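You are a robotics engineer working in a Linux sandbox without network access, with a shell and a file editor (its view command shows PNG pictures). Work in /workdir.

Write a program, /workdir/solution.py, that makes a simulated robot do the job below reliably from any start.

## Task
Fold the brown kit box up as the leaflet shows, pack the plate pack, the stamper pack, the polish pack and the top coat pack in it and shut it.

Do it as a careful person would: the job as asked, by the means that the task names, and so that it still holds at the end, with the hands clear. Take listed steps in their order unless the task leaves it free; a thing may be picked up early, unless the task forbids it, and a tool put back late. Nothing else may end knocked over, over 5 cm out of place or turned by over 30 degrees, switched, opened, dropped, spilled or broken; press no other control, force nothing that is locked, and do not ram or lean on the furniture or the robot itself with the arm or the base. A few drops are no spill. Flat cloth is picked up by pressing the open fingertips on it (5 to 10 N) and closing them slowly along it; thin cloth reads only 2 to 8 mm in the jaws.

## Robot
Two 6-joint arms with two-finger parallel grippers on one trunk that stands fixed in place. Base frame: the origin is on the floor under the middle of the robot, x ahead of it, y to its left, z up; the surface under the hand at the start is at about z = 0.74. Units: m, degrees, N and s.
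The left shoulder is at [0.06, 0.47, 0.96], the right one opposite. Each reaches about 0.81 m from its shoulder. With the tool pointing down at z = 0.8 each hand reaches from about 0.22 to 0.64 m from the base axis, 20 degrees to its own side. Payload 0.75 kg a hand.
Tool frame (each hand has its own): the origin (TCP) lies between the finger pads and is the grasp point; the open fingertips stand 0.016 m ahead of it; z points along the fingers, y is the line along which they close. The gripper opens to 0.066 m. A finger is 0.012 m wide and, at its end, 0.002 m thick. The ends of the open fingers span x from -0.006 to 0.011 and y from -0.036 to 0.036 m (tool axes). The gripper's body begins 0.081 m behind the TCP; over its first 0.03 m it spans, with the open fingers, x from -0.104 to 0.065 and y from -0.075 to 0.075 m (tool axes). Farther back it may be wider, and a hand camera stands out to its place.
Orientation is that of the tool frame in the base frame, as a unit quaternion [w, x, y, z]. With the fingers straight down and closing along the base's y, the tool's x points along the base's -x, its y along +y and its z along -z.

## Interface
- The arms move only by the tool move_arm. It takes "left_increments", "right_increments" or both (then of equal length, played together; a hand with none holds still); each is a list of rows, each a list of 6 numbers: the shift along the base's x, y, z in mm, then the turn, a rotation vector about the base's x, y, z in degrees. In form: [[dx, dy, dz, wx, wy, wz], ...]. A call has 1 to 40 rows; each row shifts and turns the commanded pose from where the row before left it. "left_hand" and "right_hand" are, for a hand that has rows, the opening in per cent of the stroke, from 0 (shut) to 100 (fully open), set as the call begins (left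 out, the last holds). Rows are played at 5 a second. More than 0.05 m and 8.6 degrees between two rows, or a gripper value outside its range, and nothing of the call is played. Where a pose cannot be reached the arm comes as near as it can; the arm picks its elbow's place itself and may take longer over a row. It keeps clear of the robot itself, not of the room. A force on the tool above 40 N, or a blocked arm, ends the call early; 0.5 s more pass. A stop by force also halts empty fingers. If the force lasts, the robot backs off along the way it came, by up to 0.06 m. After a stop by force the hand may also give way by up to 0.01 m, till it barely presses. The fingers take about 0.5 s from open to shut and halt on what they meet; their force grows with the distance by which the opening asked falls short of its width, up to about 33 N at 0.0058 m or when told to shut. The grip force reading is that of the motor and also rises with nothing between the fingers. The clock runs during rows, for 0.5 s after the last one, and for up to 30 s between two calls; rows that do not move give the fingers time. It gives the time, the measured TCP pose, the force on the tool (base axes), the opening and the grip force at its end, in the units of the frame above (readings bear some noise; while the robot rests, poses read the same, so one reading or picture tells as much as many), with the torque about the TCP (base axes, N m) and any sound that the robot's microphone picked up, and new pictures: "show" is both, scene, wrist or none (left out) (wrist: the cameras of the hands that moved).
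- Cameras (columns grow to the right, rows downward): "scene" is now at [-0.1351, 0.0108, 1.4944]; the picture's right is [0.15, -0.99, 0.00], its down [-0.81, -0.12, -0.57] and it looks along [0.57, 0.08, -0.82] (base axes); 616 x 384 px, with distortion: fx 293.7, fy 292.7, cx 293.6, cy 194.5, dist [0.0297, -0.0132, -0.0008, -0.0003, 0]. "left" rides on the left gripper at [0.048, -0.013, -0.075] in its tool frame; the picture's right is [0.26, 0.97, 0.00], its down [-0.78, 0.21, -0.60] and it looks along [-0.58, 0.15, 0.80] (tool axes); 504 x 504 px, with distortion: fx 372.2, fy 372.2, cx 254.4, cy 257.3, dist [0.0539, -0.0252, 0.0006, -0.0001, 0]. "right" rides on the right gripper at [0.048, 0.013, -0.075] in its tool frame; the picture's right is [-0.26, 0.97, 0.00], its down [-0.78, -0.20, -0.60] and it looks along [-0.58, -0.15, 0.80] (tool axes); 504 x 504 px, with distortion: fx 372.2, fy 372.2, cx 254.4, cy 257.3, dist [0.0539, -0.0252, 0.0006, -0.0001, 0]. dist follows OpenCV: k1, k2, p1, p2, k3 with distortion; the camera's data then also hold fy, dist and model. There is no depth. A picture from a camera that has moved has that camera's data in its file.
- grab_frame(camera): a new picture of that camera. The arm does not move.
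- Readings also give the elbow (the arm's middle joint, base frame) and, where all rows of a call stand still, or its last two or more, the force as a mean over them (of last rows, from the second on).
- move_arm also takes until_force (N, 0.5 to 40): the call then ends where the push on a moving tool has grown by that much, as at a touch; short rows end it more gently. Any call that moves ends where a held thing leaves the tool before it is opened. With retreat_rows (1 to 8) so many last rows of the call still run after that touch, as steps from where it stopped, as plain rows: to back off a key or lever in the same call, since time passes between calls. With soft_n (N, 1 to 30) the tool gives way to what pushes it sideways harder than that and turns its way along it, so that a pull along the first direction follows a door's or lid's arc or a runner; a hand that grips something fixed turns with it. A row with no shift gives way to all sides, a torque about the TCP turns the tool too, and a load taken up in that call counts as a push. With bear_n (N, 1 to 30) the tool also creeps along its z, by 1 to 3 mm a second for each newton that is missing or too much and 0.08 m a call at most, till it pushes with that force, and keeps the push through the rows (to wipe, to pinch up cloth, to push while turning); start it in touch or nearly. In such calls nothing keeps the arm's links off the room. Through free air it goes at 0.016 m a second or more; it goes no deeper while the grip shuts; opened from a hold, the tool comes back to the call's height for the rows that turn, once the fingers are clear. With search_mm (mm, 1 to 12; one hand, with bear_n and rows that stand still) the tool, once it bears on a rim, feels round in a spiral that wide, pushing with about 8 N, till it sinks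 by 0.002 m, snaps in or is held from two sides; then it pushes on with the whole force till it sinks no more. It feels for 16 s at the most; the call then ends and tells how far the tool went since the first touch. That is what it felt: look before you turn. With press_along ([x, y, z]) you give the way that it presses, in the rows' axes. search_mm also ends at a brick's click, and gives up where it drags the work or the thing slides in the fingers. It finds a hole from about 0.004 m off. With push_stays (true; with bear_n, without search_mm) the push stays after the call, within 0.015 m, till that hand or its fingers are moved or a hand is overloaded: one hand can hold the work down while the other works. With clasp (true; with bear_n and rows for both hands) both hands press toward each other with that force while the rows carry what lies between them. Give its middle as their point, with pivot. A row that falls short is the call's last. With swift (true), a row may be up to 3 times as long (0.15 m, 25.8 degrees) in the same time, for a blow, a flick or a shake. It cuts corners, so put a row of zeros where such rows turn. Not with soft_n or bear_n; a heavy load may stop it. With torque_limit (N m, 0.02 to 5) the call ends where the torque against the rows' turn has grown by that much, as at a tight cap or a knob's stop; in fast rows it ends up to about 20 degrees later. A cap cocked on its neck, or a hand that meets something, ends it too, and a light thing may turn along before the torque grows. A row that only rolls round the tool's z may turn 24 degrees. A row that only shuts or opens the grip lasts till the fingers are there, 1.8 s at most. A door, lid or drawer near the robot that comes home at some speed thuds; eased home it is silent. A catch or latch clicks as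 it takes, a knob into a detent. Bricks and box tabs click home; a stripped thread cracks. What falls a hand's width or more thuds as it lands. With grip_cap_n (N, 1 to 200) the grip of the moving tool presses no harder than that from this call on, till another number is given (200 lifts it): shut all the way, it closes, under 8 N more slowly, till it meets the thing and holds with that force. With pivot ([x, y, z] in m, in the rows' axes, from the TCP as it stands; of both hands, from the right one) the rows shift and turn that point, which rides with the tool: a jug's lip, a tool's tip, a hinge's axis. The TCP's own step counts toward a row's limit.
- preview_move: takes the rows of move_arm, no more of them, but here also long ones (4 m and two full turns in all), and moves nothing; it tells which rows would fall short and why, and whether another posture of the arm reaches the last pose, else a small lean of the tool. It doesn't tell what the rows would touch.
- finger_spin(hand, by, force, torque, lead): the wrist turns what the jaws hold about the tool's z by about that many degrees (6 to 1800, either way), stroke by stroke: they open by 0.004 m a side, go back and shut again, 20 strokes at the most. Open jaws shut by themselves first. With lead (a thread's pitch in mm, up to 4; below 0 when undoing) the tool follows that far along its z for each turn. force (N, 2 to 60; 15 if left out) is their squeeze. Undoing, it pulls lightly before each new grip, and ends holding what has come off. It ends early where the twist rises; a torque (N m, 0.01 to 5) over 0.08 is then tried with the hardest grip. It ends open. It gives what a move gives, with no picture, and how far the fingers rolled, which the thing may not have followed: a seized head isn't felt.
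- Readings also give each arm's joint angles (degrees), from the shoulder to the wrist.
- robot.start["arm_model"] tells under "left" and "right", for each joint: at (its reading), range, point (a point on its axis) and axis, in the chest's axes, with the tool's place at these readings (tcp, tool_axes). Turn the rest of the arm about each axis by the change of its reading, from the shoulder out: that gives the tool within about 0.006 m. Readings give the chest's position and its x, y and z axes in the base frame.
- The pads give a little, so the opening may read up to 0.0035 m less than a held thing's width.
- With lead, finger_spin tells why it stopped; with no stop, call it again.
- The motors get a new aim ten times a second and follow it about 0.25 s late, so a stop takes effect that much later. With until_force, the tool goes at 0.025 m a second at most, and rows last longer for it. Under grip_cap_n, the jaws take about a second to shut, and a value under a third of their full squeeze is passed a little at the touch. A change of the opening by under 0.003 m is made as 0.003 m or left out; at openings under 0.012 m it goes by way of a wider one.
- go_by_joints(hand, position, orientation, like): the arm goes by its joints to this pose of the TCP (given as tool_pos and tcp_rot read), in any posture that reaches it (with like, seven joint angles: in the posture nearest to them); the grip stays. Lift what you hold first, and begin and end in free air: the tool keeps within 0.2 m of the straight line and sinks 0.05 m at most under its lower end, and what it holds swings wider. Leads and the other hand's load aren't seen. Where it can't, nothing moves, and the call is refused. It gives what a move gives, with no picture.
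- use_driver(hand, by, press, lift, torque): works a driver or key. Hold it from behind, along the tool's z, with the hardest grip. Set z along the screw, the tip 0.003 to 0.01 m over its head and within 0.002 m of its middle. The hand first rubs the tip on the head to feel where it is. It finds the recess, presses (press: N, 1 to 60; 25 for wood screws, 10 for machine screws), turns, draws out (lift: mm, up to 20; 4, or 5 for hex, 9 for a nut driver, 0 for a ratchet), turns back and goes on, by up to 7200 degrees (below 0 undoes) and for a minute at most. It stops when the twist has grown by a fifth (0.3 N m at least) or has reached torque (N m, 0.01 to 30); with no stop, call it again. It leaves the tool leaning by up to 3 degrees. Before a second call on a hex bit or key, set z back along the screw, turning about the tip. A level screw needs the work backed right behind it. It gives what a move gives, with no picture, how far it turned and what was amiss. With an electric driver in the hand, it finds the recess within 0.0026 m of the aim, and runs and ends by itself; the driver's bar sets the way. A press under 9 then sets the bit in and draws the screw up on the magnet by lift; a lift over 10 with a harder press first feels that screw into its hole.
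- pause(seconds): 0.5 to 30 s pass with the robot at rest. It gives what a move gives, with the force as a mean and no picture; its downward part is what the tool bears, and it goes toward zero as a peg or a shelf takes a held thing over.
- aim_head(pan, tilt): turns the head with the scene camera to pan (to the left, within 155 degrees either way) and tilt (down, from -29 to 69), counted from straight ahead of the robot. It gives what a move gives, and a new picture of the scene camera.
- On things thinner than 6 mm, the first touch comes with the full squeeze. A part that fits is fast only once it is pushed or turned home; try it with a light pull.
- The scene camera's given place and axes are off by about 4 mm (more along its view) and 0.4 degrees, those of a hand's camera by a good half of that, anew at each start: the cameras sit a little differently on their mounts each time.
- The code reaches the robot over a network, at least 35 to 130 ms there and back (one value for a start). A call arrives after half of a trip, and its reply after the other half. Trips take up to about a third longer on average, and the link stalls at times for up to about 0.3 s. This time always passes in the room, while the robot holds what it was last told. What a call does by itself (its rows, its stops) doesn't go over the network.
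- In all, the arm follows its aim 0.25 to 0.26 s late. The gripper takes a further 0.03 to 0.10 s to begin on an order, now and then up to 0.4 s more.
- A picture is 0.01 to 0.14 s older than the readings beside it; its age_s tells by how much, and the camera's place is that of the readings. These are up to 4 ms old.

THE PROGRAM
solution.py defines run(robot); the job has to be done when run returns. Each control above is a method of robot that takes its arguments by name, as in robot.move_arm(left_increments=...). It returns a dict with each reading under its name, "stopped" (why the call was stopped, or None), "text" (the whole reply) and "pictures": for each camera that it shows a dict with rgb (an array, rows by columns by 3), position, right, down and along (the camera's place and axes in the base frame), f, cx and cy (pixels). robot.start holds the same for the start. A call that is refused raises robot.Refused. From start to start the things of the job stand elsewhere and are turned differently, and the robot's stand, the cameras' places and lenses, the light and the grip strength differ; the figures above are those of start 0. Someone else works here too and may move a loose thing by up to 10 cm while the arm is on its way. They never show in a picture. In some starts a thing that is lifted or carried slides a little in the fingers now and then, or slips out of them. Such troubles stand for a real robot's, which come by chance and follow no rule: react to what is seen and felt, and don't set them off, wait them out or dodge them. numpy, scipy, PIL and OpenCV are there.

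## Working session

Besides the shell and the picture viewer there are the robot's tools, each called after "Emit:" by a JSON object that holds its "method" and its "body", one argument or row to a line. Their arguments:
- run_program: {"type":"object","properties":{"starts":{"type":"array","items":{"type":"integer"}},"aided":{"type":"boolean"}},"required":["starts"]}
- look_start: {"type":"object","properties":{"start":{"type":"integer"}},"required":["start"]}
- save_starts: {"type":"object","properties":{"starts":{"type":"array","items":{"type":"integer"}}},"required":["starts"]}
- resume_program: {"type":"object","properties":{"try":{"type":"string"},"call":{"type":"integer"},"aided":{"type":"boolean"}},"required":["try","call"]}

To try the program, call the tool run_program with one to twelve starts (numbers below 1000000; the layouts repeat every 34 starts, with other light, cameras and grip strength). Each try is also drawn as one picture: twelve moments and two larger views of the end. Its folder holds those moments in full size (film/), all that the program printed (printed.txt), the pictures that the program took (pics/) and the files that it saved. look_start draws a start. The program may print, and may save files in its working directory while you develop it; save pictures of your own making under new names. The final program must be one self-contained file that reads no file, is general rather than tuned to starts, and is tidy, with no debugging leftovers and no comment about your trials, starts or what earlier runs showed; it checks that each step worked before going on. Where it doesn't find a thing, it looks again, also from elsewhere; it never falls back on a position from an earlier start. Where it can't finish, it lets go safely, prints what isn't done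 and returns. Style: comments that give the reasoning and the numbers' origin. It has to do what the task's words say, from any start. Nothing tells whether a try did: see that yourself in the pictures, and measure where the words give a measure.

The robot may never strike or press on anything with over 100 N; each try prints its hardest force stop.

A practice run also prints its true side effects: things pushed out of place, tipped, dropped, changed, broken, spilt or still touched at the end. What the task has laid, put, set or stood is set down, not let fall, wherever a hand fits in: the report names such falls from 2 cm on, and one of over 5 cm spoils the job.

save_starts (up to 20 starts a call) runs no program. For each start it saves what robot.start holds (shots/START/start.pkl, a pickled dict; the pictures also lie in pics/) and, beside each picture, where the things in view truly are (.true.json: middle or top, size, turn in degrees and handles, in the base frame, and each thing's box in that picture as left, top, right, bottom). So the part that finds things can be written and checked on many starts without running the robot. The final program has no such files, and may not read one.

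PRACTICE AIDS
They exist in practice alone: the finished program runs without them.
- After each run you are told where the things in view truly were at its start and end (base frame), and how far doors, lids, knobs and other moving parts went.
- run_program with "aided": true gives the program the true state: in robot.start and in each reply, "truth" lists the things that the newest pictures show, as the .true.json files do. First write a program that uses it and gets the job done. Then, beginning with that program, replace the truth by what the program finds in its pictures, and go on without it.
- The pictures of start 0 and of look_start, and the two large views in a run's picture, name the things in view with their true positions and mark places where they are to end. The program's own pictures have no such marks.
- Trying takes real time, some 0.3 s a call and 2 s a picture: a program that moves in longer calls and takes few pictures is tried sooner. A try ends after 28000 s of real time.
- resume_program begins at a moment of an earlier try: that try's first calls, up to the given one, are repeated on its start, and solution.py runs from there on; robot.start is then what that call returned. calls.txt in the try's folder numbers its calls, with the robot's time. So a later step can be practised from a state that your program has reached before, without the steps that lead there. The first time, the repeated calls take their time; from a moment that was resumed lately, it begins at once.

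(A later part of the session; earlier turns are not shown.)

Emit:
{"method": "run_program", "body": {
  "starts": [201,202,203,204,205,206,207,208,209,210,211,212],
  "aided": false
}}

```text
start 201: the program ran to its end; ended at 1846 s after 1345 calls; force stops 0; side effects: none; picture: runs/084_start201/film.png
truly, at the start (base frame, m): brown kit box middle [0.402, -0.053, 0.741], turned 170.0 degrees; plate pack middle [0.438, -0.495, 0.749], turned 11.0 degrees; brown kit box inside top [0.401, -0.055, 0.742], turned 170.0 degrees; stamper pack middle [0.422, -0.345, 0.755], turned 131.0 degrees; polish pack middle [0.381, 0.496, 0.753], turned -34.0 degrees; top coat pack middle [0.383, 0.352, 0.753], turned -82.0 degrees; brown kit box left lid wing middle [0.466, -0.31, 0.741], turned to 0.0 degrees (shut 90.0, open 0.0); brown kit box lid middle [0.36, -0.287, 0.741], turned to 0.0 degrees (shut 90.0, open 0.0); brown kit box left back ear middle [0.495, -0.192, 0.741], turned to 0.0 degrees (shut 90.0, open 0.0); brown kit box back wall middle [0.38, -0.172, 0.741], turned to -0.0 degrees (shut 90.0, open 0.0); brown kit box right lid wing middle [0.252, -0.272, 0.741], turned to 0.0 degrees (shut 90.0, open 0.0); brown kit box lid flap middle [0.34, -0.398, 0.741], turned to 0.0 degrees (shut 90.0, open 0.0); brown kit box right back ear middle [0.265, -0.151, 0.741], turned to 0.0 degrees (shut 90.0, open 0.0); brown kit box left side middle [0.517, -0.074, 0.741], turned to 0.0 degrees (shut 90.0, open 0.0); brown kit box right front ear middle [0.308, 0.087, 0.741], turned to -0.0 degrees (shut 90.0, open 0.0); brown kit box inner wall middle [0.433, 0.121, 0.741], turned to -0.0 degrees (shut 90.0, open 0.0)
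truly, at the end (base frame, m): brown kit box middle [0.341, 0.013, 0.741], turned -179.0 degrees; plate pack middle [0.337, -0.023, 0.751], turned 1.0 degrees; brown kit box inside top [0.341, 0.012, 0.742], turned -179.0 degrees; stamper pack middle [0.289, 0.05, 0.755], turned -89.0 degrees; polish pack middle [0.384, 0.051, 0.755], turned -89.0 degrees; top coat pack middle [0.339, 0.05, 0.755], turned -89.0 degrees
truly, parts that move: brown kit box left lid wing turns from 90 (shut) to 0 (open) degrees: 0 at the start, 0 to 157.5 on the way, 93.5 at the end; brown kit box lid turns from 90 (shut) to 0 (open) degrees: 0 at the start, -2.8 to 92 on the way, 92 at the end; brown kit box left back ear turns from 90 (shut) to 0 (open) degrees: 0 at the start, -28.1 to 159.4 on the way, 89.6 at the end; brown kit box back wall turns from 90 (shut) to 0 (open) degrees: -0 at the start, -3.6 to 91 on the way, 87.7 at the end; brown kit box right lid wing turns from 90 (shut) to 0 (open) degrees: 0 at the start, 0 to 157.1 on the way, 93.5 at the end; brown kit box lid flap turns from 90 (shut) to 0 (open) degrees: 0 at the start, -40.2 to 124.7 on the way, 87.8 at the end; brown kit box right back ear turns from 90 (shut) to 0 (open) degrees: 0 at the start, -27.7 to 158.5 on the way, 89.6 at the end; brown kit box left side turns from 90 (shut) to 0 (open) degrees: 0 at the start, 0 to 150.3 on the way, 91.3 at the end
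The box is folded, packed and shut.

start 202: the program ran to its end; ended at 1676 s after 1243 calls; force stops 0; side effects: none; picture: runs/084_start202/film.png
truly, at the start (base frame, m): brown kit box middle [0.442, 0.111, 0.741], turned 167.0 degrees; plate pack middle [0.461, -0.361, 0.749], turned -28.0 degrees; brown kit box inside top [0.442, 0.11, 0.742], turned 167.0 degrees; stamper pack middle [0.492, -0.471, 0.753], turned 162.0 degrees; polish pack middle [0.416, 0.302, 0.755], turned 177.0 degrees; top coat pack middle [0.501, 0.395, 0.753], turned -72.0 degrees; brown kit box right front ear middle [0.357, 0.257, 0.741], turned to 0.0 degrees (shut 90.0, open 0.0); brown kit box right side middle [0.328, 0.138, 0.741], turned to 0.0 degrees (shut 90.0, open 0.0); brown kit box front wall middle [0.47, 0.229, 0.741], turned to -0.0 degrees (shut 90.0, open 0.0); brown kit box wall top middle [0.477, 0.257, 0.741], turned to 0.0 degrees (shut 90.0, open 0.0); brown kit box right lid wing middle [0.281, -0.099, 0.741], turned to 0.0 degrees (shut 90.0, open 0.0); brown kit box inner wall middle [0.483, 0.284, 0.741], turned to 0.0 degrees (shut 90.0, open 0.0); brown kit box right back ear middle [0.301, 0.021, 0.741], turned to 0.0 degrees (shut 90.0, open 0.0); brown kit box lid middle [0.388, -0.12, 0.741], turned to 0.0 degrees (shut 90.0, open 0.0); brown kit box back wall middle [0.415, -0.006, 0.741], turned to -0.0 degrees (shut 90.0, open 0.0); brown kit box left front ear middle [0.584, 0.203, 0.741], turned to -0.0 degrees (shut 90.0, open 0.0)
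truly, at the end (base frame, m): brown kit box middle [0.388, 0.002, 0.741], turned -177.0 degrees; plate pack middle [0.395, -0.037, 0.751], turned 3.0 degrees; brown kit box inside top [0.388, 0.0, 0.742], turned -177.0 degrees; stamper pack middle [0.344, 0.041, 0.755], turned -87.0 degrees; polish pack middle [0.432, 0.04, 0.755], turned 92.0 degrees; top coat pack middle [0.386, 0.035, 0.755], turned -88.0 degrees
truly, parts that move: brown kit box right front ear turns from 90 (shut) to 0 (open) degrees: 0 at the start, -29.4 to 152.7 on the way, 89.6 at the end; brown kit box right side turns from 90 (shut) to 0 (open) degrees: 0 at the start, -10.3 to 150.5 on the way, 91.2 at the end; brown kit box front wall turns from 90 (shut) to 0 (open) degrees: -0 at the start, -0 to 90.5 on the way, 89.5 at the end; brown kit box wall top turns from 90 (shut) to 0 (open) degrees: 0 at the start, 0 to 102.2 on the way, 89.6 at the end; brown kit box right lid wing turns from 90 (shut) to 0 (open) degrees: 0 at the start, 0 to 155.6 on the way, 92.3 at the end; brown kit box inner wall turns from 90 (shut) to 0 (open) degrees: 0 at the start, 0 to 105.8 on the way, 89.6 at the end; brown kit box right back ear turns from 90 (shut) to 0 (open) degrees: 0 at the start, -29.3 to 157.3 on the way, 89.6 at the end; brown kit box lid turns from 90 (shut) to 0 (open) degrees: 0 at the start, -2.1 to 93.8 on the way, 93.8 at the end
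The box is folded, packed and shut.

start 203: the program ran to its end; ended at 1645 s after 1191 calls; force stops 0; side effects: none; picture: runs/084_start203/film.png
truly, at the start (base frame, m): brown kit box middle [0.398, -0.009, 0.741], turned -168.0 degrees; plate pack middle [0.432, -0.485, 0.749], turned 13.0 degrees; brown kit box inside top [0.398, -0.01, 0.742], turned -168.0 degrees; stamper pack middle [0.451, -0.362, 0.755], turned 101.0 degrees; polish pack middle [0.456, 0.316, 0.753], turned 23.0 degrees; top coat pack middle [0.628, 0.29, 0.753], turned 115.0 degrees; brown kit box right back ear middle [0.31, -0.151, 0.741], turned to 0.0 degrees (shut 90.0, open 0.0); brown kit box right front ear middle [0.258, 0.085, 0.741], turned to -0.0 degrees (shut 90.0, open 0.0); brown kit box right lid wing middle [0.344, -0.268, 0.741], turned to 0.0 degrees (shut 90.0, open 0.0); brown kit box back wall middle [0.424, -0.127, 0.741], turned to -0.0 degrees (shut 90.0, open 0.0); brown kit box front wall middle [0.372, 0.109, 0.741], turned to -0.0 degrees (shut 90.0, open 0.0); brown kit box right side middle [0.284, -0.034, 0.741], turned to 0.0 degrees (shut 90.0, open 0.0); brown kit box wall top middle [0.366, 0.136, 0.741], turned to -0.0 degrees (shut 90.0, open 0.0); brown kit box inner wall middle [0.36, 0.164, 0.741], turned to 0.0 degrees (shut 90.0, open 0.0); brown kit box lid middle [0.449, -0.242, 0.741], turned to -0.0 degrees (shut 90.0, open 0.0); brown kit box left back ear middle [0.538, -0.102, 0.741], turned to 0.0 degrees (shut 90.0, open 0.0)
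truly, at the end (base frame, m): brown kit box middle [0.355, 0.004, 0.741], turned 179.0 degrees; plate pack middle [0.357, -0.033, 0.751], turned -1.0 degrees; brown kit box inside top [0.355, 0.003, 0.742], turned 179.0 degrees; stamper pack middle [0.31, 0.044, 0.755], turned 89.0 degrees; polish pack middle [0.4, 0.041, 0.755], turned -91.0 degrees; top coat pack middle [0.353, 0.044, 0.755], turned 89.0 degrees
truly, parts that move: brown kit box right back ear turns from 90 (shut) to 0 (open) degrees: 0 at the start, -27.7 to 158.9 on the way, 89.6 at the end; brown kit box right front ear turns from 90 (shut) to 0 (open) degrees: -0 at the start, -27.7 to 150.4 on the way, 89.6 at the end; brown kit box right lid wing turns from 90 (shut) to 0 (open) degrees: 0 at the start, 0 to 158.4 on the way, 94.4 at the end; brown kit box back wall turns from 90 (shut) to 0 (open) degrees: -0 at the start, -3.5 to 90.6 on the way, 87.8 at the end; brown kit box front wall turns from 90 (shut) to 0 (open) degrees: -0 at the start, -0 to 90.5 on the way, 89.5 at the end; brown kit box right side turns from 90 (shut) to 0 (open) degrees: 0 at the start, -0.1 to 149.8 on the way, 90.9 at the end; brown kit box wall top turns from 90 (shut) to 0 (open) degrees: -0 at the start, -0.1 to 102.5 on the way, 88.3 at the end; brown kit box inner wall turns from 90 (shut) to 0 (open) degrees: 0 at the start, -0.1 to 107.5 on the way, 90.9 at the end
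The box is folded, packed and shut.

start 204: the program ran to its end; ended at 1640 s after 1188 calls; force stops 1, the hardest at 40 N; side effects: none; picture: runs/084_start204/film.png
truly, at the start (base frame, m): brown kit box middle [0.338, 0.119, 0.741], turned 4.0 degrees; plate pack middle [0.475, -0.374, 0.749], turned -14.0 degrees; brown kit box inside top [0.338, 0.121, 0.742], turned 4.0 degrees; stamper pack middle [0.29, -0.239, 0.753], turned -48.0 degrees; polish pack middle [0.557, 0.337, 0.753], turned 129.0 degrees; top coat pack middle [0.557, 0.517, 0.753], turned 156.0 degrees; brown kit box back wall middle [0.331, 0.24, 0.741], turned to -0.0 degrees (shut 90.0, open 0.0); brown kit box lid middle [0.323, 0.357, 0.741], turned to 0.0 degrees (shut 90.0, open 0.0); brown kit box wall top middle [0.347, -0.029, 0.741], turned to -0.0 degrees (shut 90.0, open 0.0); brown kit box left front ear middle [0.229, -0.009, 0.741], turned to -0.0 degrees (shut 90.0, open 0.0); brown kit box inner wall middle [0.349, -0.057, 0.741], turned to -0.0 degrees (shut 90.0, open 0.0); brown kit box front wall middle [0.346, -0.001, 0.741], turned to -0.0 degrees (shut 90.0, open 0.0); brown kit box right back ear middle [0.447, 0.246, 0.741], turned to 0.0 degrees (shut 90.0, open 0.0); brown kit box right lid wing middle [0.431, 0.367, 0.741], turned to 0.0 degrees (shut 90.0, open 0.0); brown kit box left back ear middle [0.214, 0.232, 0.741], turned to 0.0 degrees (shut 90.0, open 0.0); brown kit box left lid wing middle [0.215, 0.354, 0.741], turned to 0.0 degrees (shut 90.0, open 0.0)
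truly, at the end (base frame, m): brown kit box middle [0.353, -0.015, 0.741], turned -1.0 degrees; plate pack middle [0.354, -0.048, 0.751], turned -1.0 degrees; brown kit box inside top [0.353, -0.014, 0.742], turned -1.0 degrees; stamper pack middle [0.306, 0.028, 0.755], turned -91.0 degrees; polish pack middle [0.397, 0.025, 0.755], turned 89.0 degrees; top coat pack middle [0.351, 0.026, 0.755], turned 89.0 degrees
truly, parts that move: brown kit box back wall turns from 90 (shut) to 0 (open) degrees: -0 at the start, -3.4 to 90.9 on the way, 88.2 at the end; brown kit box lid turns from 90 (shut) to 0 (open) degrees: 0 at the start, -2.6 to 93.2 on the way, 93.2 at the end; brown kit box wall top turns from 90 (shut) to 0 (open) degrees: -0 at the start, -0.1 to 99.5 on the way, 90.7 at the end; brown kit box left front ear turns from 90 (shut) to 0 (open) degrees: -0 at the start, -23.5 to 151.4 on the way, 89.6 at the end; brown kit box inner wall turns from 90 (shut) to 0 (open) degrees: -0 at the start, -0 to 105.8 on the way, 88.5 at the end; brown kit box front wall turns from 90 (shut) to 0 (open) degrees: -0 at the start, -0 to 90.5 on the way, 89.5 at the end; brown kit box right back ear turns from 90 (shut) to 0 (open) degrees: 0 at the start, -25.9 to 158.4 on the way, 89.6 at the end; brown kit box right lid wing turns from 90 (shut) to 0 (open) degrees: 0 at the start, 0 to 154.8 on the way, 91.7 at the end
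Trying again, since the arm fell short (stopped in row 2 (right hand): the force on the tool passed its limit at 40 N (the readings are from after the stop); the commanded pose is now the measured one).
The box is folded, packed and shut.

start 205: the program ran to its end; ended at 1746 s after 1291 calls; force stops 0; side effects: none; picture: runs/084_start205/film.png
truly, at the start (base frame, m): brown kit box middle [0.481, 0.133, 0.741], turned 168.0 degrees; plate pack middle [0.548, -0.399, 0.749], turned 40.0 degrees; brown kit box inside top [0.48, 0.131, 0.742], turned 168.0 degrees; stamper pack middle [0.429, -0.386, 0.753], turned -25.0 degrees; polish pack middle [0.507, 0.464, 0.753], turned -156.0 degrees; top coat pack middle [0.65, 0.375, 0.753], turned 170.0 degrees; brown kit box right lid wing middle [0.323, -0.08, 0.741], turned to 0.0 degrees (shut 90.0, open 0.0); brown kit box lid middle [0.429, -0.1, 0.741], turned to 0.0 degrees (shut 90.0, open 0.0); brown kit box right side middle [0.366, 0.158, 0.741], turned to 0.0 degrees (shut 90.0, open 0.0); brown kit box lid flap middle [0.405, -0.21, 0.741], turned to 0.0 degrees (shut 90.0, open 0.0); brown kit box right front ear middle [0.393, 0.276, 0.741], turned to -0.0 degrees (shut 90.0, open 0.0); brown kit box right back ear middle [0.341, 0.041, 0.741], turned to 0.0 degrees (shut 90.0, open 0.0); brown kit box back wall middle [0.455, 0.015, 0.741], turned to -0.0 degrees (shut 90.0, open 0.0); brown kit box front wall middle [0.507, 0.25, 0.741], turned to -0.0 degrees (shut 90.0, open 0.0); brown kit box wall top middle [0.513, 0.278, 0.741], turned to -0.0 degrees (shut 90.0, open 0.0); brown kit box left lid wing middle [0.534, -0.127, 0.741], turned to 0.0 degrees (shut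 90.0, open 0.0)
truly, at the end (base frame, m): brown kit box middle [0.381, -0.001, 0.741], turned -179.0 degrees; plate pack middle [0.379, -0.037, 0.751], turned 1.0 degrees; brown kit box inside top [0.381, -0.002, 0.742], turned -179.0 degrees; stamper pack middle [0.334, 0.039, 0.755], turned 92.0 degrees; polish pack middle [0.423, 0.035, 0.755], turned 91.0 degrees; top coat pack middle [0.378, 0.037, 0.755], turned 91.0 degrees
truly, parts that move: brown kit box right lid wing turns from 90 (shut) to 0 (open) degrees: 0 at the start, 0 to 159.8 on the way, 95.1 at the end; brown kit box lid turns from 90 (shut) to 0 (open) degrees: 0 at the start, -0.4 to 92.5 on the way, 92.5 at the end; brown kit box right side turns from 90 (shut) to 0 (open) degrees: 0 at the start, 0 to 149.2 on the way, 91.2 at the end; brown kit box lid flap turns from 90 (shut) to 0 (open) degrees: 0 at the start, -44.3 to 116.4 on the way, 87.3 at the end; brown kit box right front ear turns from 90 (shut) to 0 (open) degrees: -0 at the start, -27.7 to 149.2 on the way, 89.6 at the end; brown kit box right back ear turns from 90 (shut) to 0 (open) degrees: 0 at the start, -27.7 to 152.2 on the way, 89.5 at the end; brown kit box back wall turns from 90 (shut) to 0 (open) degrees: -0 at the start, -3.3 to 90.7 on the way, 87.7 at the end; brown kit box front wall turns from 90 (shut) to 0 (open) degrees: -0 at the start, -0 to 90.5 on the way, 89.5 at the end
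The box is folded, packed and shut.

start 206: the program ran to its end; ended at 1763 s after 1289 calls; force stops 0; side effects: none; picture: runs/084_start206/film.png
truly, at the start (base frame, m): brown kit box middle [0.48, 0.026, 0.741], turned 162.0 degrees; plate pack middle [0.418, -0.348, 0.751], turned -13.0 degrees; brown kit box inside top [0.479, 0.025, 0.742], turned 162.0 degrees; stamper pack middle [0.547, -0.434, 0.753], turned 16.0 degrees; polish pack middle [0.439, 0.443, 0.753], turned -129.0 degrees; top coat pack middle [0.525, 0.33, 0.753], turned 140.0 degrees; brown kit box lid middle [0.407, -0.201, 0.741], turned to 0.0 degrees (shut 90.0, open 0.0); brown kit box right lid wing middle [0.303, -0.171, 0.741], turned to -0.0 degrees (shut 90.0, open 0.0); brown kit box lid flap middle [0.372, -0.308, 0.741], turned to -0.0 degrees (shut 90.0, open 0.0); brown kit box back wall middle [0.443, -0.089, 0.741], turned to -0.0 degrees (shut 90.0, open 0.0); brown kit box left lid wing middle [0.509, -0.237, 0.741], turned to 0.0 degrees (shut 90.0, open 0.0); brown kit box right back ear middle [0.332, -0.053, 0.741], turned to -0.0 degrees (shut 90.0, open 0.0); brown kit box left back ear middle [0.554, -0.124, 0.741], turned to 0.0 degrees (shut 90.0, open 0.0); brown kit box right side middle [0.368, 0.062, 0.741], turned to -0.0 degrees (shut 90.0, open 0.0); brown kit box right front ear middle [0.406, 0.177, 0.741], turned to -0.0 degrees (shut 90.0, open 0.0); brown kit box left side middle [0.591, -0.01, 0.741], turned to 0.0 degrees (shut 90.0, open 0.0)
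truly, at the end (base frame, m): brown kit box middle [0.378, 0.016, 0.741], turned -179.0 degrees; plate pack middle [0.377, -0.022, 0.751], turned 1.0 degrees; brown kit box inside top [0.378, 0.014, 0.742], turned -179.0 degrees; stamper pack middle [0.329, 0.057, 0.755], turned 91.0 degrees; polish pack middle [0.419, 0.055, 0.755], turned 90.0 degrees; top coat pack middle [0.374, 0.052, 0.755], turned 90.0 degrees
truly, parts that move: brown kit box lid turns from 90 (shut) to 0 (open) degrees: 0 at the start, -2.3 to 93 on the way, 93 at the end; brown kit box right lid wing turns from 90 (shut) to 0 (open) degrees: -0 at the start, -0 to 159.5 on the way, 94.8 at the end; brown kit box lid flap turns from 90 (shut) to 0 (open) degrees: -0 at the start, -40.1 to 119.6 on the way, 86.8 at the end; brown kit box back wall turns from 90 (shut) to 0 (open) degrees: -0 at the start, -3.7 to 90.8 on the way, 87.8 at the end; brown kit box left lid wing turns from 90 (shut) to 0 (open) degrees: 0 at the start, 0 to 159.6 on the way, 94.8 at the end; brown kit box right back ear turns from 90 (shut) to 0 (open) degrees: -0 at the start, -27.7 to 153.8 on the way, 89.5 at the end; brown kit box left back ear turns from 90 (shut) to 0 (open) degrees: 0 at the start, -27.7 to 157.2 on the way, 89.6 at the end; brown kit box right side turns from 90 (shut) to 0 (open) degrees: -0 at the start, -7.2 to 149.6 on the way, 90.7 at the end
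The box is folded, packed and shut.

start 207: the program ran to its end; ended at 1822 s after 1287 calls; force stops 0; side effects: none; picture: runs/084_start207/film.png
truly, at the start (base frame, m): brown kit box middle [0.416, 0.059, 0.741], turned 163.0 degrees; plate pack middle [0.347, -0.395, 0.749], turned 107.0 degrees; brown kit box inside top [0.416, 0.057, 0.742], turned 163.0 degrees; stamper pack middle [0.579, -0.411, 0.753], turned -32.0 degrees; polish pack middle [0.581, 0.299, 0.753], turned -165.0 degrees; top coat pack middle [0.437, 0.38, 0.753], turned 15.0 degrees; brown kit box right front ear middle [0.34, 0.209, 0.741], turned to -0.0 degrees (shut 90.0, open 0.0); brown kit box front wall middle [0.451, 0.174, 0.741], turned to -0.0 degrees (shut 90.0, open 0.0); brown kit box wall top middle [0.46, 0.201, 0.741], turned to -0.0 degrees (shut 90.0, open 0.0); brown kit box inner wall middle [0.468, 0.228, 0.741], turned to -0.0 degrees (shut 90.0, open 0.0); brown kit box right side middle [0.304, 0.093, 0.741], turned to 0.0 degrees (shut 90.0, open 0.0); brown kit box left front ear middle [0.563, 0.141, 0.741], turned to -0.0 degrees (shut 90.0, open 0.0); brown kit box left side middle [0.528, 0.024, 0.741], turned to 0.0 degrees (shut 90.0, open 0.0); brown kit box lid middle [0.346, -0.169, 0.741], turned to 0.0 degrees (shut 90.0, open 0.0); brown kit box right lid wing middle [0.242, -0.141, 0.741], turned to 0.0 degrees (shut 90.0, open 0.0); brown kit box right back ear middle [0.269, -0.022, 0.741], turned to 0.0 degrees (shut 90.0, open 0.0)
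truly, at the end (base frame, m): brown kit box middle [0.35, 0.008, 0.741], turned -180.0 degrees; plate pack middle [0.351, -0.031, 0.751], turned -179.0 degrees; brown kit box inside top [0.35, 0.006, 0.742], turned -180.0 degrees; stamper pack middle [0.301, 0.045, 0.755], turned 91.0 degrees; polish pack middle [0.394, 0.045, 0.755], turned 90.0 degrees; top coat pack middle [0.348, 0.043, 0.755], turned -90.0 degrees
truly, parts that move: brown kit box right front ear turns from 90 (shut) to 0 (open) degrees: -0 at the start, -26.5 to 149.9 on the way, 89.6 at the end; brown kit box front wall turns from 90 (shut) to 0 (open) degrees: -0 at the start, -0 to 90.5 on the way, 89.5 at the end; brown kit box wall top turns from 90 (shut) to 0 (open) degrees: -0 at the start, -0.2 to 102.7 on the way, 96.4 at the end; brown kit box inner wall turns from 90 (shut) to 0 (open) degrees: -0 at the start, -0 to 106 on the way, 82.8 at the end; brown kit box right side turns from 90 (shut) to 0 (open) degrees: 0 at the start, -0.1 to 148.5 on the way, 90.8 at the end; brown kit box left front ear turns from 90 (shut) to 0 (open) degrees: -0 at the start, -27.7 to 151.9 on the way, 89.6 at the end; brown kit box left side turns from 90 (shut) to 0 (open) degrees: 0 at the start, 0 to 150.1 on the way, 91.3 at the end; brown kit box lid turns from 90 (shut) to 0 (open) degrees: 0 at the start, -2.9 to 93.3 on the way, 93.3 at the end
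The box is folded, packed and shut.

start 208: the program ran to its end; ended at 1833 s after 1314 calls; force stops 0; side effects: none; picture: runs/084_start208/film.png
truly, at the start (base frame, m): brown kit box middle [0.409, -0.076, 0.741], turned -158.0 degrees; plate pack middle [0.387, -0.535, 0.749], turned 148.0 degrees; brown kit box inside top [0.409, -0.077, 0.742], turned -158.0 degrees; stamper pack middle [0.639, -0.447, 0.753], turned 159.0 degrees; polish pack middle [0.434, 0.301, 0.753], turned -157.0 degrees; top coat pack middle [0.459, 0.427, 0.753], turned -143.0 degrees; brown kit box right back ear middle [0.347, -0.232, 0.741], turned to 0.0 degrees (shut 90.0, open 0.0); brown kit box back wall middle [0.455, -0.188, 0.741], turned to -0.0 degrees (shut 90.0, open 0.0); brown kit box right lid wing middle [0.401, -0.341, 0.741], turned to 0.0 degrees (shut 90.0, open 0.0); brown kit box lid middle [0.5, -0.296, 0.741], turned to 0.0 degrees (shut 90.0, open 0.0); brown kit box right side middle [0.301, -0.121, 0.741], turned to 0.0 degrees (shut 90.0, open 0.0); brown kit box inner wall middle [0.341, 0.087, 0.741], turned to -0.0 degrees (shut 90.0, open 0.0); brown kit box wall top middle [0.352, 0.062, 0.741], turned to -0.0 degrees (shut 90.0, open 0.0); brown kit box front wall middle [0.363, 0.035, 0.741], turned to -0.0 degrees (shut 90.0, open 0.0); brown kit box right front ear middle [0.255, -0.009, 0.741], turned to -0.0 degrees (shut 90.0, open 0.0); brown kit box left back ear middle [0.563, -0.143, 0.741], turned to 0.0 degrees (shut 90.0, open 0.0)
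truly, at the end (base frame, m): brown kit box middle [0.354, 0.011, 0.741], turned 180.0 degrees; plate pack middle [0.351, -0.03, 0.751], turned 179.0 degrees; brown kit box inside top [0.354, 0.009, 0.742], turned 180.0 degrees; stamper pack middle [0.308, 0.049, 0.755], turned -90.0 degrees; polish pack middle [0.396, 0.047, 0.755], turned 89.0 degrees; top coat pack middle [0.351, 0.046, 0.755], turned 89.0 degrees
truly, parts that move: brown kit box right back ear turns from 90 (shut) to 0 (open) degrees: 0 at the start, -25.7 to 157.6 on the way, 90.5 at the end; brown kit box back wall turns from 90 (shut) to 0 (open) degrees: -0 at the start, -2.7 to 90.6 on the way, 87.8 at the end; brown kit box right lid wing turns from 90 (shut) to 0 (open) degrees: 0 at the start, 0 to 160 on the way, 95.3 at the end; brown kit box lid turns from 90 (shut) to 0 (open) degrees: 0 at the start, -2.3 to 93.5 on the way, 93.5 at the end; brown kit box right side turns from 90 (shut) to 0 (open) degrees: 0 at the start, 0 to 148.3 on the way, 91.1 at the end; brown kit box inner wall turns from 90 (shut) to 0 (open) degrees: -0 at the start, -0 to 106.4 on the way, 90.1 at the end; brown kit box wall top turns from 90 (shut) to 0 (open) degrees: -0 at the start, -0.1 to 100 on the way, 89.1 at the end; brown kit box front wall turns from 90 (shut) to 0 (open) degrees: -0 at the start, -0 to 90.5 on the way, 89.5 at the end
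The box is folded, packed and shut.

start 209: the program ran to its end; ended at 1698 s after 1249 calls; force stops 0; side effects: none; picture: runs/084_start209/film.png
truly, at the start (base frame, m): brown kit box middle [0.418, 0.061, 0.741], turned 143.0 degrees; plate pack middle [0.309, -0.388, 0.749], turned -119.0 degrees; brown kit box inside top [0.417, 0.06, 0.742], turned 143.0 degrees; stamper pack middle [0.476, -0.414, 0.753], turned 65.0 degrees; polish pack middle [0.433, 0.381, 0.753], turned -107.0 degrees; top coat pack middle [0.304, 0.322, 0.753], turned -123.0 degrees; brown kit box lid middle [0.275, -0.13, 0.741], turned to 0.0 degrees (shut 90.0, open 0.0); brown kit box back wall middle [0.345, -0.036, 0.741], turned to -0.0 degrees (shut 90.0, open 0.0); brown kit box left lid wing middle [0.36, -0.198, 0.741], turned to 0.0 degrees (shut 90.0, open 0.0); brown kit box left back ear middle [0.439, -0.105, 0.741], turned to 0.0 degrees (shut 90.0, open 0.0); brown kit box right lid wing middle [0.186, -0.068, 0.741], turned to 0.0 degrees (shut 90.0, open 0.0); brown kit box right back ear middle [0.252, 0.034, 0.741], turned to 0.0 degrees (shut 90.0, open 0.0); brown kit box lid flap middle [0.208, -0.22, 0.741], turned to 0.0 degrees (shut 90.0, open 0.0); brown kit box left side middle [0.511, -0.009, 0.741], turned to 0.0 degrees (shut 90.0, open 0.0); brown kit box right side middle [0.324, 0.131, 0.741], turned to 0.0 degrees (shut 90.0, open 0.0); brown kit box right front ear middle [0.397, 0.228, 0.741], turned to -0.0 degrees (shut 90.0, open 0.0)
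truly, at the end (base frame, m): brown kit box middle [0.351, 0.015, 0.741], turned -179.0 degrees; plate pack middle [0.354, -0.022, 0.751], turned -179.0 degrees; brown kit box inside top [0.351, 0.013, 0.742], turned -179.0 degrees; stamper pack middle [0.304, 0.05, 0.755], turned 91.0 degrees; polish pack middle [0.395, 0.048, 0.755], turned 91.0 degrees; top coat pack middle [0.35, 0.055, 0.755], turned 91.0 degrees
truly, parts that move: brown kit box lid turns from 90 (shut) to 0 (open) degrees: 0 at the start, 0 to 93.5 on the way, 93.5 at the end; brown kit box back wall turns from 90 (shut) to 0 (open) degrees: -0 at the start, -1.9 to 90.9 on the way, 87.8 at the end; brown kit box left lid wing turns from 90 (shut) to 0 (open) degrees: 0 at the start, 0 to 158.7 on the way, 94.2 at the end; brown kit box left back ear turns from 90 (shut) to 0 (open) degrees: 0 at the start, -25.7 to 160.5 on the way, 89.6 at the end; brown kit box right lid wing turns from 90 (shut) to 0 (open) degrees: 0 at the start, 0 to 160.7 on the way, 95.9 at the end; brown kit box right back ear turns from 90 (shut) to 0 (open) degrees: 0 at the start, -21.8 to 159.5 on the way, 89.6 at the end; brown kit box lid flap turns from 90 (shut) to 0 (open) degrees: 0 at the start, -42.4 to 114.4 on the way, 86.5 at the end; brown kit box left side turns from 90 (shut) to 0 (open) degrees: 0 at the start, 0 to 148.4 on the way, 91.3 at the end
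The box is folded, packed and shut.

start 210: the program ran to its end; ended at 1906 s after 1356 calls; force stops 2, the hardest at 42 N; side effects: none; picture: runs/084_start210/film.png
truly, at the start (base frame, m): brown kit box middle [0.452, 0.07, 0.741], turned 176.0 degrees; plate pack middle [0.5, -0.42, 0.749], turned 10.0 degrees; brown kit box inside top [0.452, 0.069, 0.742], turned 176.0 degrees; stamper pack middle [0.34, -0.271, 0.755], turned 136.0 degrees; polish pack middle [0.663, 0.323, 0.753], turned 82.0 degrees; top coat pack middle [0.383, 0.379, 0.753], turned -170.0 degrees; brown kit box right front ear middle [0.344, 0.199, 0.741], turned to 0.0 degrees (shut 90.0, open 0.0); brown kit box front wall middle [0.461, 0.19, 0.741], turned to -0.0 degrees (shut 90.0, open 0.0); brown kit box wall top middle [0.463, 0.218, 0.741], turned to -0.0 degrees (shut 90.0, open 0.0); brown kit box inner wall middle [0.465, 0.246, 0.741], turned to 0.0 degrees (shut 90.0, open 0.0); brown kit box right side middle [0.336, 0.078, 0.741], turned to 0.0 degrees (shut 90.0, open 0.0); brown kit box right lid wing middle [0.327, -0.164, 0.741], turned to 0.0 degrees (shut 90.0, open 0.0); brown kit box left front ear middle [0.577, 0.183, 0.741], turned to -0.0 degrees (shut 90.0, open 0.0); brown kit box right back ear middle [0.328, -0.042, 0.741], turned to 0.0 degrees (shut 90.0, open 0.0); brown kit box lid middle [0.436, -0.167, 0.741], turned to -0.0 degrees (shut 90.0, open 0.0); brown kit box left side middle [0.569, 0.062, 0.741], turned to -0.0 degrees (shut 90.0, open 0.0)
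truly, at the end (base frame, m): brown kit box middle [0.346, 0.015, 0.741], turned -179.0 degrees; plate pack middle [0.342, -0.018, 0.751], turned 1.0 degrees; brown kit box inside top [0.346, 0.014, 0.742], turned -179.0 degrees; stamper pack middle [0.297, 0.059, 0.755], turned -89.0 degrees; polish pack middle [0.388, 0.05, 0.755], turned 90.0 degrees; top coat pack middle [0.345, 0.054, 0.755], turned 90.0 degrees; brown kit box lid flap middle [0.348, -0.168, 0.961], turned to 65.2 degrees (shut 90.0, open 0.0); brown kit box right lid wing middle [0.261, -0.134, 0.871], turned to 94.4 degrees (shut 90.0, open 0.0); brown kit box lid middle [0.347, -0.151, 0.86], turned to 28.3 degrees (shut 90.0, open 0.0); brown kit box left lid wing middle [0.432, -0.132, 0.871], turned to 97.5 degrees (shut 90.0, open 0.0)
truly, parts that move: brown kit box right front ear turns from 90 (shut) to 0 (open) degrees: 0 at the start, -27.7 to 145.6 on the way, 89.6 at the end; brown kit box front wall turns from 90 (shut) to 0 (open) degrees: -0 at the start, -0 to 90.5 on the way, 89.5 at the end; brown kit box wall top turns from 90 (shut) to 0 (open) degrees: -0 at the start, -0.2 to 99.7 on the way, 88.3 at the end; brown kit box inner wall turns from 90 (shut) to 0 (open) degrees: 0 at the start, 0 to 106.2 on the way, 90.9 at the end; brown kit box right side turns from 90 (shut) to 0 (open) degrees: 0 at the start, -0.6 to 149.5 on the way, 90.3 at the end; brown kit box right lid wing turns from 90 (shut) to 0 (open) degrees: 0 at the start, 0 to 158.6 on the way, 94.4 at the end; brown kit box left front ear turns from 90 (shut) to 0 (open) degrees: -0 at the start, -30 to 150.6 on the way, 89.6 at the end; brown kit box right back ear turns from 90 (shut) to 0 (open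) degrees: 0 at the start, -27.7 to 158.9 on the way, 94.9 at the end
Trying again, since the arm fell short (stopped in row 2 (left hand): the force on the tool passed its limit at 40 N (the readings are from after the stop); the commanded pose is now the measured one).
Trying again, since the arm fell short (stopped in row 2 (right hand): the force on the tool passed its limit at 42 N (the readings are from after the stop); the commanded pose is now the measured one).
Trying again, since the box is not in sight.
Trying again, since the box is not in sight.
Stopped, since the box is not in sight. Not done: shutting the box.

start 211: the program ran to its end; ended at 1607 s after 1174 calls; force stops 0; side effects: none; picture: runs/084_start211/film.png
truly, at the start (base frame, m): brown kit box middle [0.353, 0.097, 0.741], turned 170.0 degrees; plate pack middle [0.299, -0.27, 0.751], turned -101.0 degrees; brown kit box inside top [0.353, 0.096, 0.742], turned 170.0 degrees; stamper pack middle [0.52, -0.369, 0.753], turned -13.0 degrees; polish pack middle [0.292, 0.452, 0.753], turned 125.0 degrees; top coat pack middle [0.498, 0.574, 0.753], turned -98.0 degrees; brown kit box inner wall middle [0.383, 0.272, 0.741], turned to -0.0 degrees (shut 90.0, open 0.0); brown kit box wall top middle [0.379, 0.244, 0.741], turned to -0.0 degrees (shut 90.0, open 0.0); brown kit box front wall middle [0.374, 0.216, 0.741], turned to -0.0 degrees (shut 90.0, open 0.0); brown kit box right front ear middle [0.259, 0.237, 0.741], turned to -0.0 degrees (shut 90.0, open 0.0); brown kit box left front ear middle [0.489, 0.197, 0.741], turned to -0.0 degrees (shut 90.0, open 0.0); brown kit box back wall middle [0.332, -0.022, 0.741], turned to -0.0 degrees (shut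 90.0, open 0.0); brown kit box right back ear middle [0.217, -0.001, 0.741], turned to 0.0 degrees (shut 90.0, open 0.0); brown kit box lid middle [0.312, -0.137, 0.741], turned to -0.0 degrees (shut 90.0, open 0.0); brown kit box right side middle [0.238, 0.118, 0.741], turned to -0.0 degrees (shut 90.0, open 0.0); brown kit box right lid wing middle [0.205, -0.122, 0.741], turned to 0.0 degrees (shut 90.0, open 0.0)
truly, at the end (base frame, m): brown kit box middle [0.352, 0.022, 0.741], turned -178.0 degrees; plate pack middle [0.355, -0.02, 0.751], turned -177.0 degrees; brown kit box inside top [0.352, 0.021, 0.742], turned -178.0 degrees; stamper pack middle [0.301, 0.058, 0.755], turned 93.0 degrees; polish pack middle [0.392, 0.055, 0.755], turned 92.0 degrees; top coat pack middle [0.347, 0.059, 0.755], turned 92.0 degrees
truly, parts that move: brown kit box inner wall turns from 90 (shut) to 0 (open) degrees: -0 at the start, -0 to 106.7 on the way, 83.4 at the end; brown kit box wall top turns from 90 (shut) to 0 (open) degrees: -0 at the start, -0.2 to 99.8 on the way, 95.8 at the end; brown kit box front wall turns from 90 (shut) to 0 (open) degrees: -0 at the start, -0 to 90.5 on the way, 89.5 at the end; brown kit box right front ear turns from 90 (shut) to 0 (open) degrees: -0 at the start, -27.7 to 149.7 on the way, 89.6 at the end; brown kit box left front ear turns from 90 (shut) to 0 (open) degrees: -0 at the start, -28.3 to 153.3 on the way, 89.6 at the end; brown kit box back wall turns from 90 (shut) to 0 (open) degrees: -0 at the start, -3.5 to 91 on the way, 87.8 at the end; brown kit box right back ear turns from 90 (shut) to 0 (open) degrees: 0 at the start, -27.7 to 158 on the way, 89.5 at the end; brown kit box lid turns from 90 (shut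) to 0 (open) degrees: -0 at the start, -2.2 to 93.9 on the way, 93.9 at the end
The box is folded, packed and shut.

start 212: the program ran to its end; ended at 1698 s after 1212 calls; force stops 0; side effects: none; picture: runs/084_start212/film.png
truly, at the start (base frame, m): brown kit box middle [0.405, -0.005, 0.741], turned 168.0 degrees; plate pack middle [0.509, -0.352, 0.75], turned -180.0 degrees; brown kit box inside top [0.405, -0.006, 0.742], turned 168.0 degrees; stamper pack middle [0.364, -0.327, 0.755], turned 160.0 degrees; polish pack middle [0.44, 0.286, 0.753], turned 135.0 degrees; top coat pack middle [0.375, 0.421, 0.753], turned -165.0 degrees; brown kit box right front ear middle [0.315, 0.138, 0.741], turned to -0.0 degrees (shut 90.0, open 0.0); brown kit box back wall middle [0.381, -0.123, 0.741], turned to 0.0 degrees (shut 90.0, open 0.0); brown kit box front wall middle [0.43, 0.114, 0.741], turned to -0.0 degrees (shut 90.0, open 0.0); brown kit box right back ear middle [0.267, -0.099, 0.741], turned to 0.0 degrees (shut 90.0, open 0.0); brown kit box wall top middle [0.435, 0.141, 0.741], turned to -0.0 degrees (shut 90.0, open 0.0); brown kit box right side middle [0.291, 0.019, 0.741], turned to -0.0 degrees (shut 90.0, open 0.0); brown kit box inner wall middle [0.441, 0.169, 0.741], turned to -0.0 degrees (shut 90.0, open 0.0); brown kit box lid middle [0.358, -0.238, 0.741], turned to -0.0 degrees (shut 90.0, open 0.0); brown kit box right lid wing middle [0.251, -0.22, 0.741], turned to 0.0 degrees (shut 90.0, open 0.0); brown kit box left back ear middle [0.496, -0.146, 0.741], turned to 0.0 degrees (shut 90.0, open 0.0)
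truly, at the end (base frame, m): brown kit box middle [0.35, 0.007, 0.741], turned -180.0 degrees; plate pack middle [0.346, -0.028, 0.751], turned -180.0 degrees; brown kit box inside top [0.35, 0.006, 0.742], turned -180.0 degrees; stamper pack middle [0.303, 0.044, 0.755], turned -90.0 degrees; polish pack middle [0.395, 0.049, 0.755], turned 90.0 degrees; top coat pack middle [0.35, 0.046, 0.755], turned 90.0 degrees
truly, parts that move: brown kit box right front ear turns from 90 (shut) to 0 (open) degrees: -0 at the start, -22 to 153 on the way, 89.6 at the end; brown kit box back wall turns from 90 (shut) to 0 (open) degrees: 0 at the start, -3.7 to 90.7 on the way, 87.9 at the end; brown kit box front wall turns from 90 (shut) to 0 (open) degrees: -0 at the start, -0 to 90.5 on the way, 89.5 at the end; brown kit box right back ear turns from 90 (shut) to 0 (open) degrees: 0 at the start, -21.9 to 154 on the way, 89.6 at the end; brown kit box wall top turns from 90 (shut) to 0 (open) degrees: -0 at the start, -0 to 101 on the way, 89.7 at the end; brown kit box right side turns from 90 (shut) to 0 (open) degrees: -0 at the start, -0 to 147 on the way, 91.3 at the end; brown kit box inner wall turns from 90 (shut) to 0 (open) degrees: -0 at the start, -0.1 to 105.3 on the way, 89.5 at the end; brown kit box lid turns from 90 (shut) to 0 (open) degrees: -0 at the start, -2.3 to 93 on the way, 93 at the end
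The box is folded, packed and shut.
```

View /workdir/runs/084_start210/film.png

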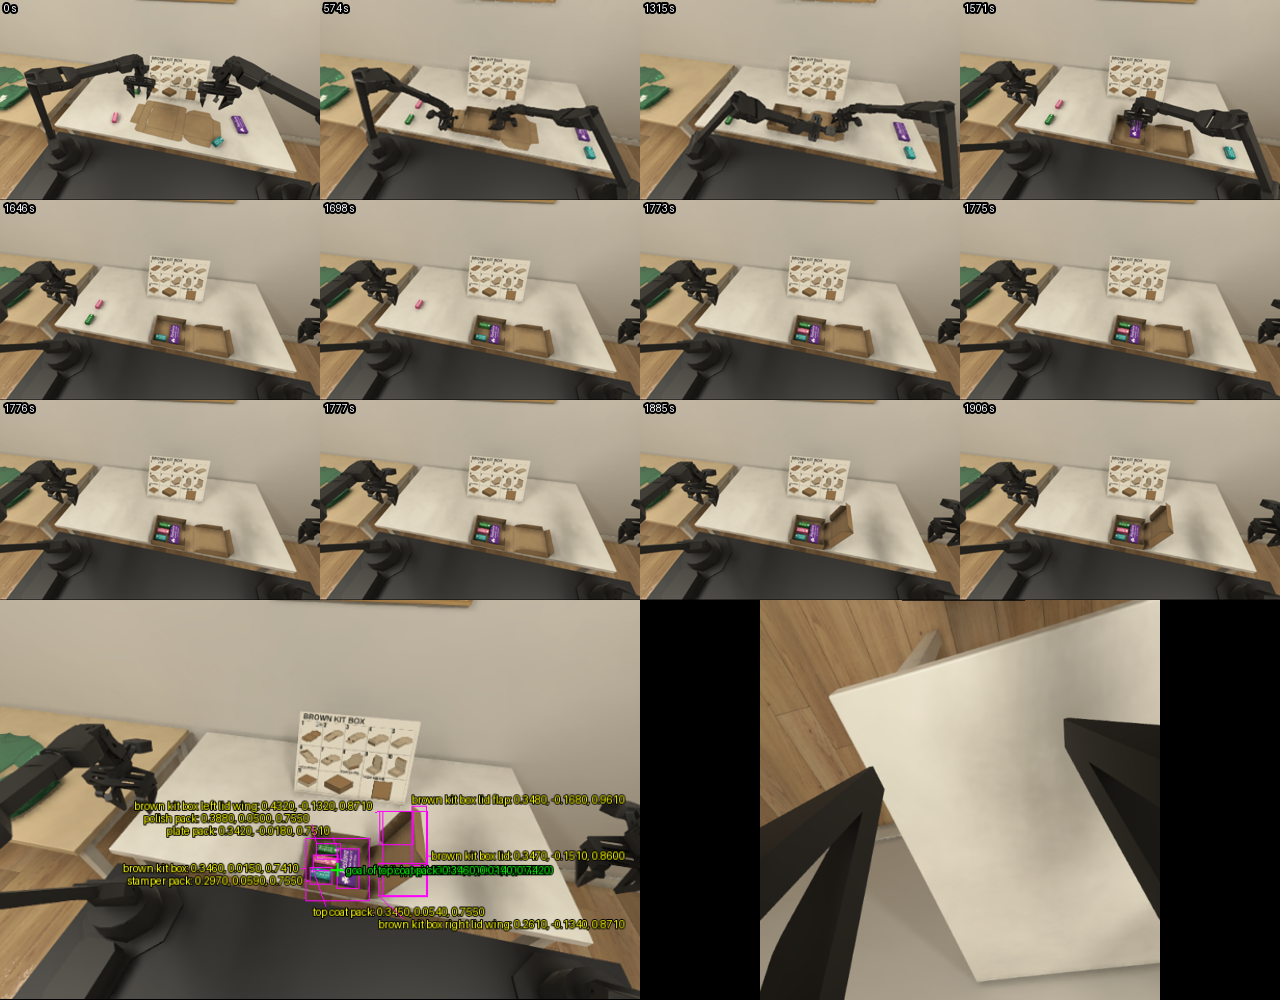

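```bash
cd /workdir; ls runs/084_start210 | head; ls runs/084_start210/pics | wc -l; ls runs/084_start210/pics | tail -40; tail -75 runs/084_start210/calls.txt | cut -c1-200
```

```text
calls.txt
film
film.png
pics
printed.txt
solution.py
354
699_scene.json
699_scene.png
721_right.json
721_right.png
760_right.json
760_right.png
775_scene.json
775_scene.png
779_scene.json
779_scene.png
781_scene.json
781_scene.png
806_scene.json
806_scene.png
810_scene.json
810_scene.png
832_right.json
832_right.png
878_scene.json
878_scene.png
880_scene.json
880_scene.png
895_scene.json
895_scene.png
903_scene.json
903_scene.png
905_scene.json
905_scene.png
917_scene.json
917_scene.png
934_left.json
934_left.png
976_left.json
976_left.png
977_left.json
977_left.png
985_scene.json
985_scene.png
987_scene.json
987_scene.png
1282 1787.1 s move_arm
1283 1788.1 s move_arm
1284 1789.3 s move_arm
1285 1791.0 s move_arm
1286 1791.1 s grab_frame
1287 1792.5 s move_arm
1288 1792.6 s grab_frame
1289 1794.4 s move_arm
1290 1795.5 s move_arm
1291 1796.5 s move_arm
1292 1797.5 s move_arm
1293 1798.6 s move_arm
1294 1799.6 s move_arm
1295 1800.7 s move_arm
1296 1801.8 s move_arm
1297 1802.8 s move_arm
1298 1803.8 s move_arm
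1299 1804.9 s move_arm
1300 1805.9 s move_arm
1301 1806.9 s move_arm
1302 1808.0 s move_arm
1303 1811.4 s move_arm
1304 1812.4 s move_arm
1305 1814.1 s move_arm
1306 1815.7 s move_arm
1307 1815.8 s grab_frame
1308 1817.0 s move_arm
1309 1820.7 s move_arm
1310 1821.7 s move_arm
1311 1821.9 s grab_frame
1312 1823.5 s move_arm
1313 1824.9 s move_arm
1314 1826.6 s move_arm
1315 1830.4 s move_arm
1316 1832.0 s move_arm
1317 1834.1 s move_arm
1318 1843.7 s pause
1319 1845.7 s move_arm
1320 1847.8 s move_arm
1321 1849.2 s move_arm
1322 1850.0 s move_arm
1323 1851.6 s move_arm
1324 1852.7 s move_arm
1325 1852.8 s grab_frame
1326 1855.3 s move_arm
1327 1862.8 s move_arm
1328 1862.9 s grab_frame
1329 1864.7 s move_arm
1330 1867.0 s move_arm
1331 1867.9 s move_arm
1332 1868.8 s go_by_joints
1333 1869.6 s go_by_joints
1334 1871.1 s move_arm
1335 1872.1 s move_arm
1336 1873.5 s move_arm
1337 1877.3 s move_arm
1338 1878.7 s move_arm
1339 1879.7 s move_arm
1340 1881.2 s move_arm
1341 1884.8 s move_arm
1342 1884.9 s grab_frame
1343 1888.3 s move_arm
1344 1889.3 s move_arm
1345 1890.8 s move_arm
1346 1891.8 s move_arm
1347 1892.0 s grab_frame
1348 1895.5 s move_arm
1349 1896.5 s move_arm
1350 1898.0 s move_arm
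1351 1899.0 s move_arm
1352 1899.1 s grab_frame
1353 1902.7 s move_arm
1354 1903.7 s move_arm
1355 1905.1 s move_arm
1356 1906.2 s move_arm
```

```bash
cd /workdir; cat sh.py; ls runs/084_start210/pics | grep png | sort -n | tail -22 | tr '\n' ' '; grep -n go_by runs/084_start210/calls.txt runs/084_start204/calls.txt; head -5 runs/084_start210/calls.txt; cat runs/084_start210/pics/1328_scene.json 2>/dev/null | head -30
```

```text
# python3 sh.py run cam calls [x0 y0 x1 y1] : sheet of pictures; calls = a:b (call numbers) or a,b,c
import sys,glob,cv2,numpy as np,os
d=glob.glob('runs/'+sys.argv[1]+'*')[0]; num=lambda f:int(os.path.basename(f).split('_')[0])
fs=sorted(glob.glob(d+'/pics/*_'+sys.argv[2]+'.png'),key=num); a=sys.argv[3]
sel=[f for f in fs if (num(f) in map(int,a.split(',')) if ':' not in a else int(a.split(':')[0])<=num(f)<=int(a.split(':')[1]))]
c=list(map(int,sys.argv[4:8])) or ([130,40,490,280] if sys.argv[2]=='scene' else [0,0,504,504]); ims=[]
for f in sel:
    im=cv2.imread(f)[c[1]:c[3],c[0]:c[2]]; im=cv2.resize(im,(400,int(400*im.shape[0]/im.shape[1])),interpolation=cv2.INTER_CUBIC); cv2.putText(im,str(num(f)),(3,14),0,.5,(0,255,255)); ims.append(im)
if len(ims)>9: ims=[cv2.resize(i,None,fx=.6,fy=.6,interpolation=cv2.INTER_AREA) for i in ims]
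cols=min(5 if len(ims)>9 else 3,len(ims)); ims+=[ims[0]*0]*(-len(ims)%cols); cv2.imwrite('v/a.png',np.vstack([np.hstack(ims[i:i+cols]) for i in range(0,len(ims),cols)]))
1308_scene.png 1309_scene.png 1310_scene.png 1311_scene.png 1312_scene.png 1313_scene.png 1314_scene.png 1315_scene.png 1316_scene.png 1317_scene.png 1318_scene.png 1319_scene.png 1323_left.png 1328_scene.png 1330_scene.png 1349_right.png 1353_scene.png 1367_scene.png 1370_scene.png 1384_scene.png 1389_scene.png 1394_scene.png runs/084_start210/calls.txt:427:427 595.1 s go_by_joints
runs/084_start210/calls.txt:428:428 596.0 s go_by_joints
runs/084_start210/calls.txt:725:725 1041.4 s go_by_joints
runs/084_start210/calls.txt:726:726 1042.3 s go_by_joints
runs/084_start210/calls.txt:1332:1332 1868.8 s go_by_joints
runs/084_start210/calls.txt:1333:1333 1869.6 s go_by_joints
runs/084_start204/calls.txt:829:829 1146.3 s go_by_joints
runs/084_start204/calls.txt:830:830 1147.1 s go_by_joints
1 3.1 s move_arm
2 3.2 s grab_frame
3 7.1 s move_arm
4 7.2 s grab_frame
5 7.7 s grab_frame
{"position": [-0.1269, 0.0167, 1.5075], "right": [0.2039, -0.979, 0.0], "down": [-0.6978, -0.1454, -0.7013], "along": [0.6866, 0.143, -0.7128], "f": 271.8, "cx": 293.6, "cy": 194.5, "fy": 270.9, "dist": [0.0297, -0.0132, -0.0008, -0.0003, 0], "model": "radial", "age_s": 0.118}
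```

```bash
cd /workdir; python3 sh.py 084_start210 scene 1319,1328,1353,1367,1370,1384 200 100 460 290
```

```text
(no output)
```

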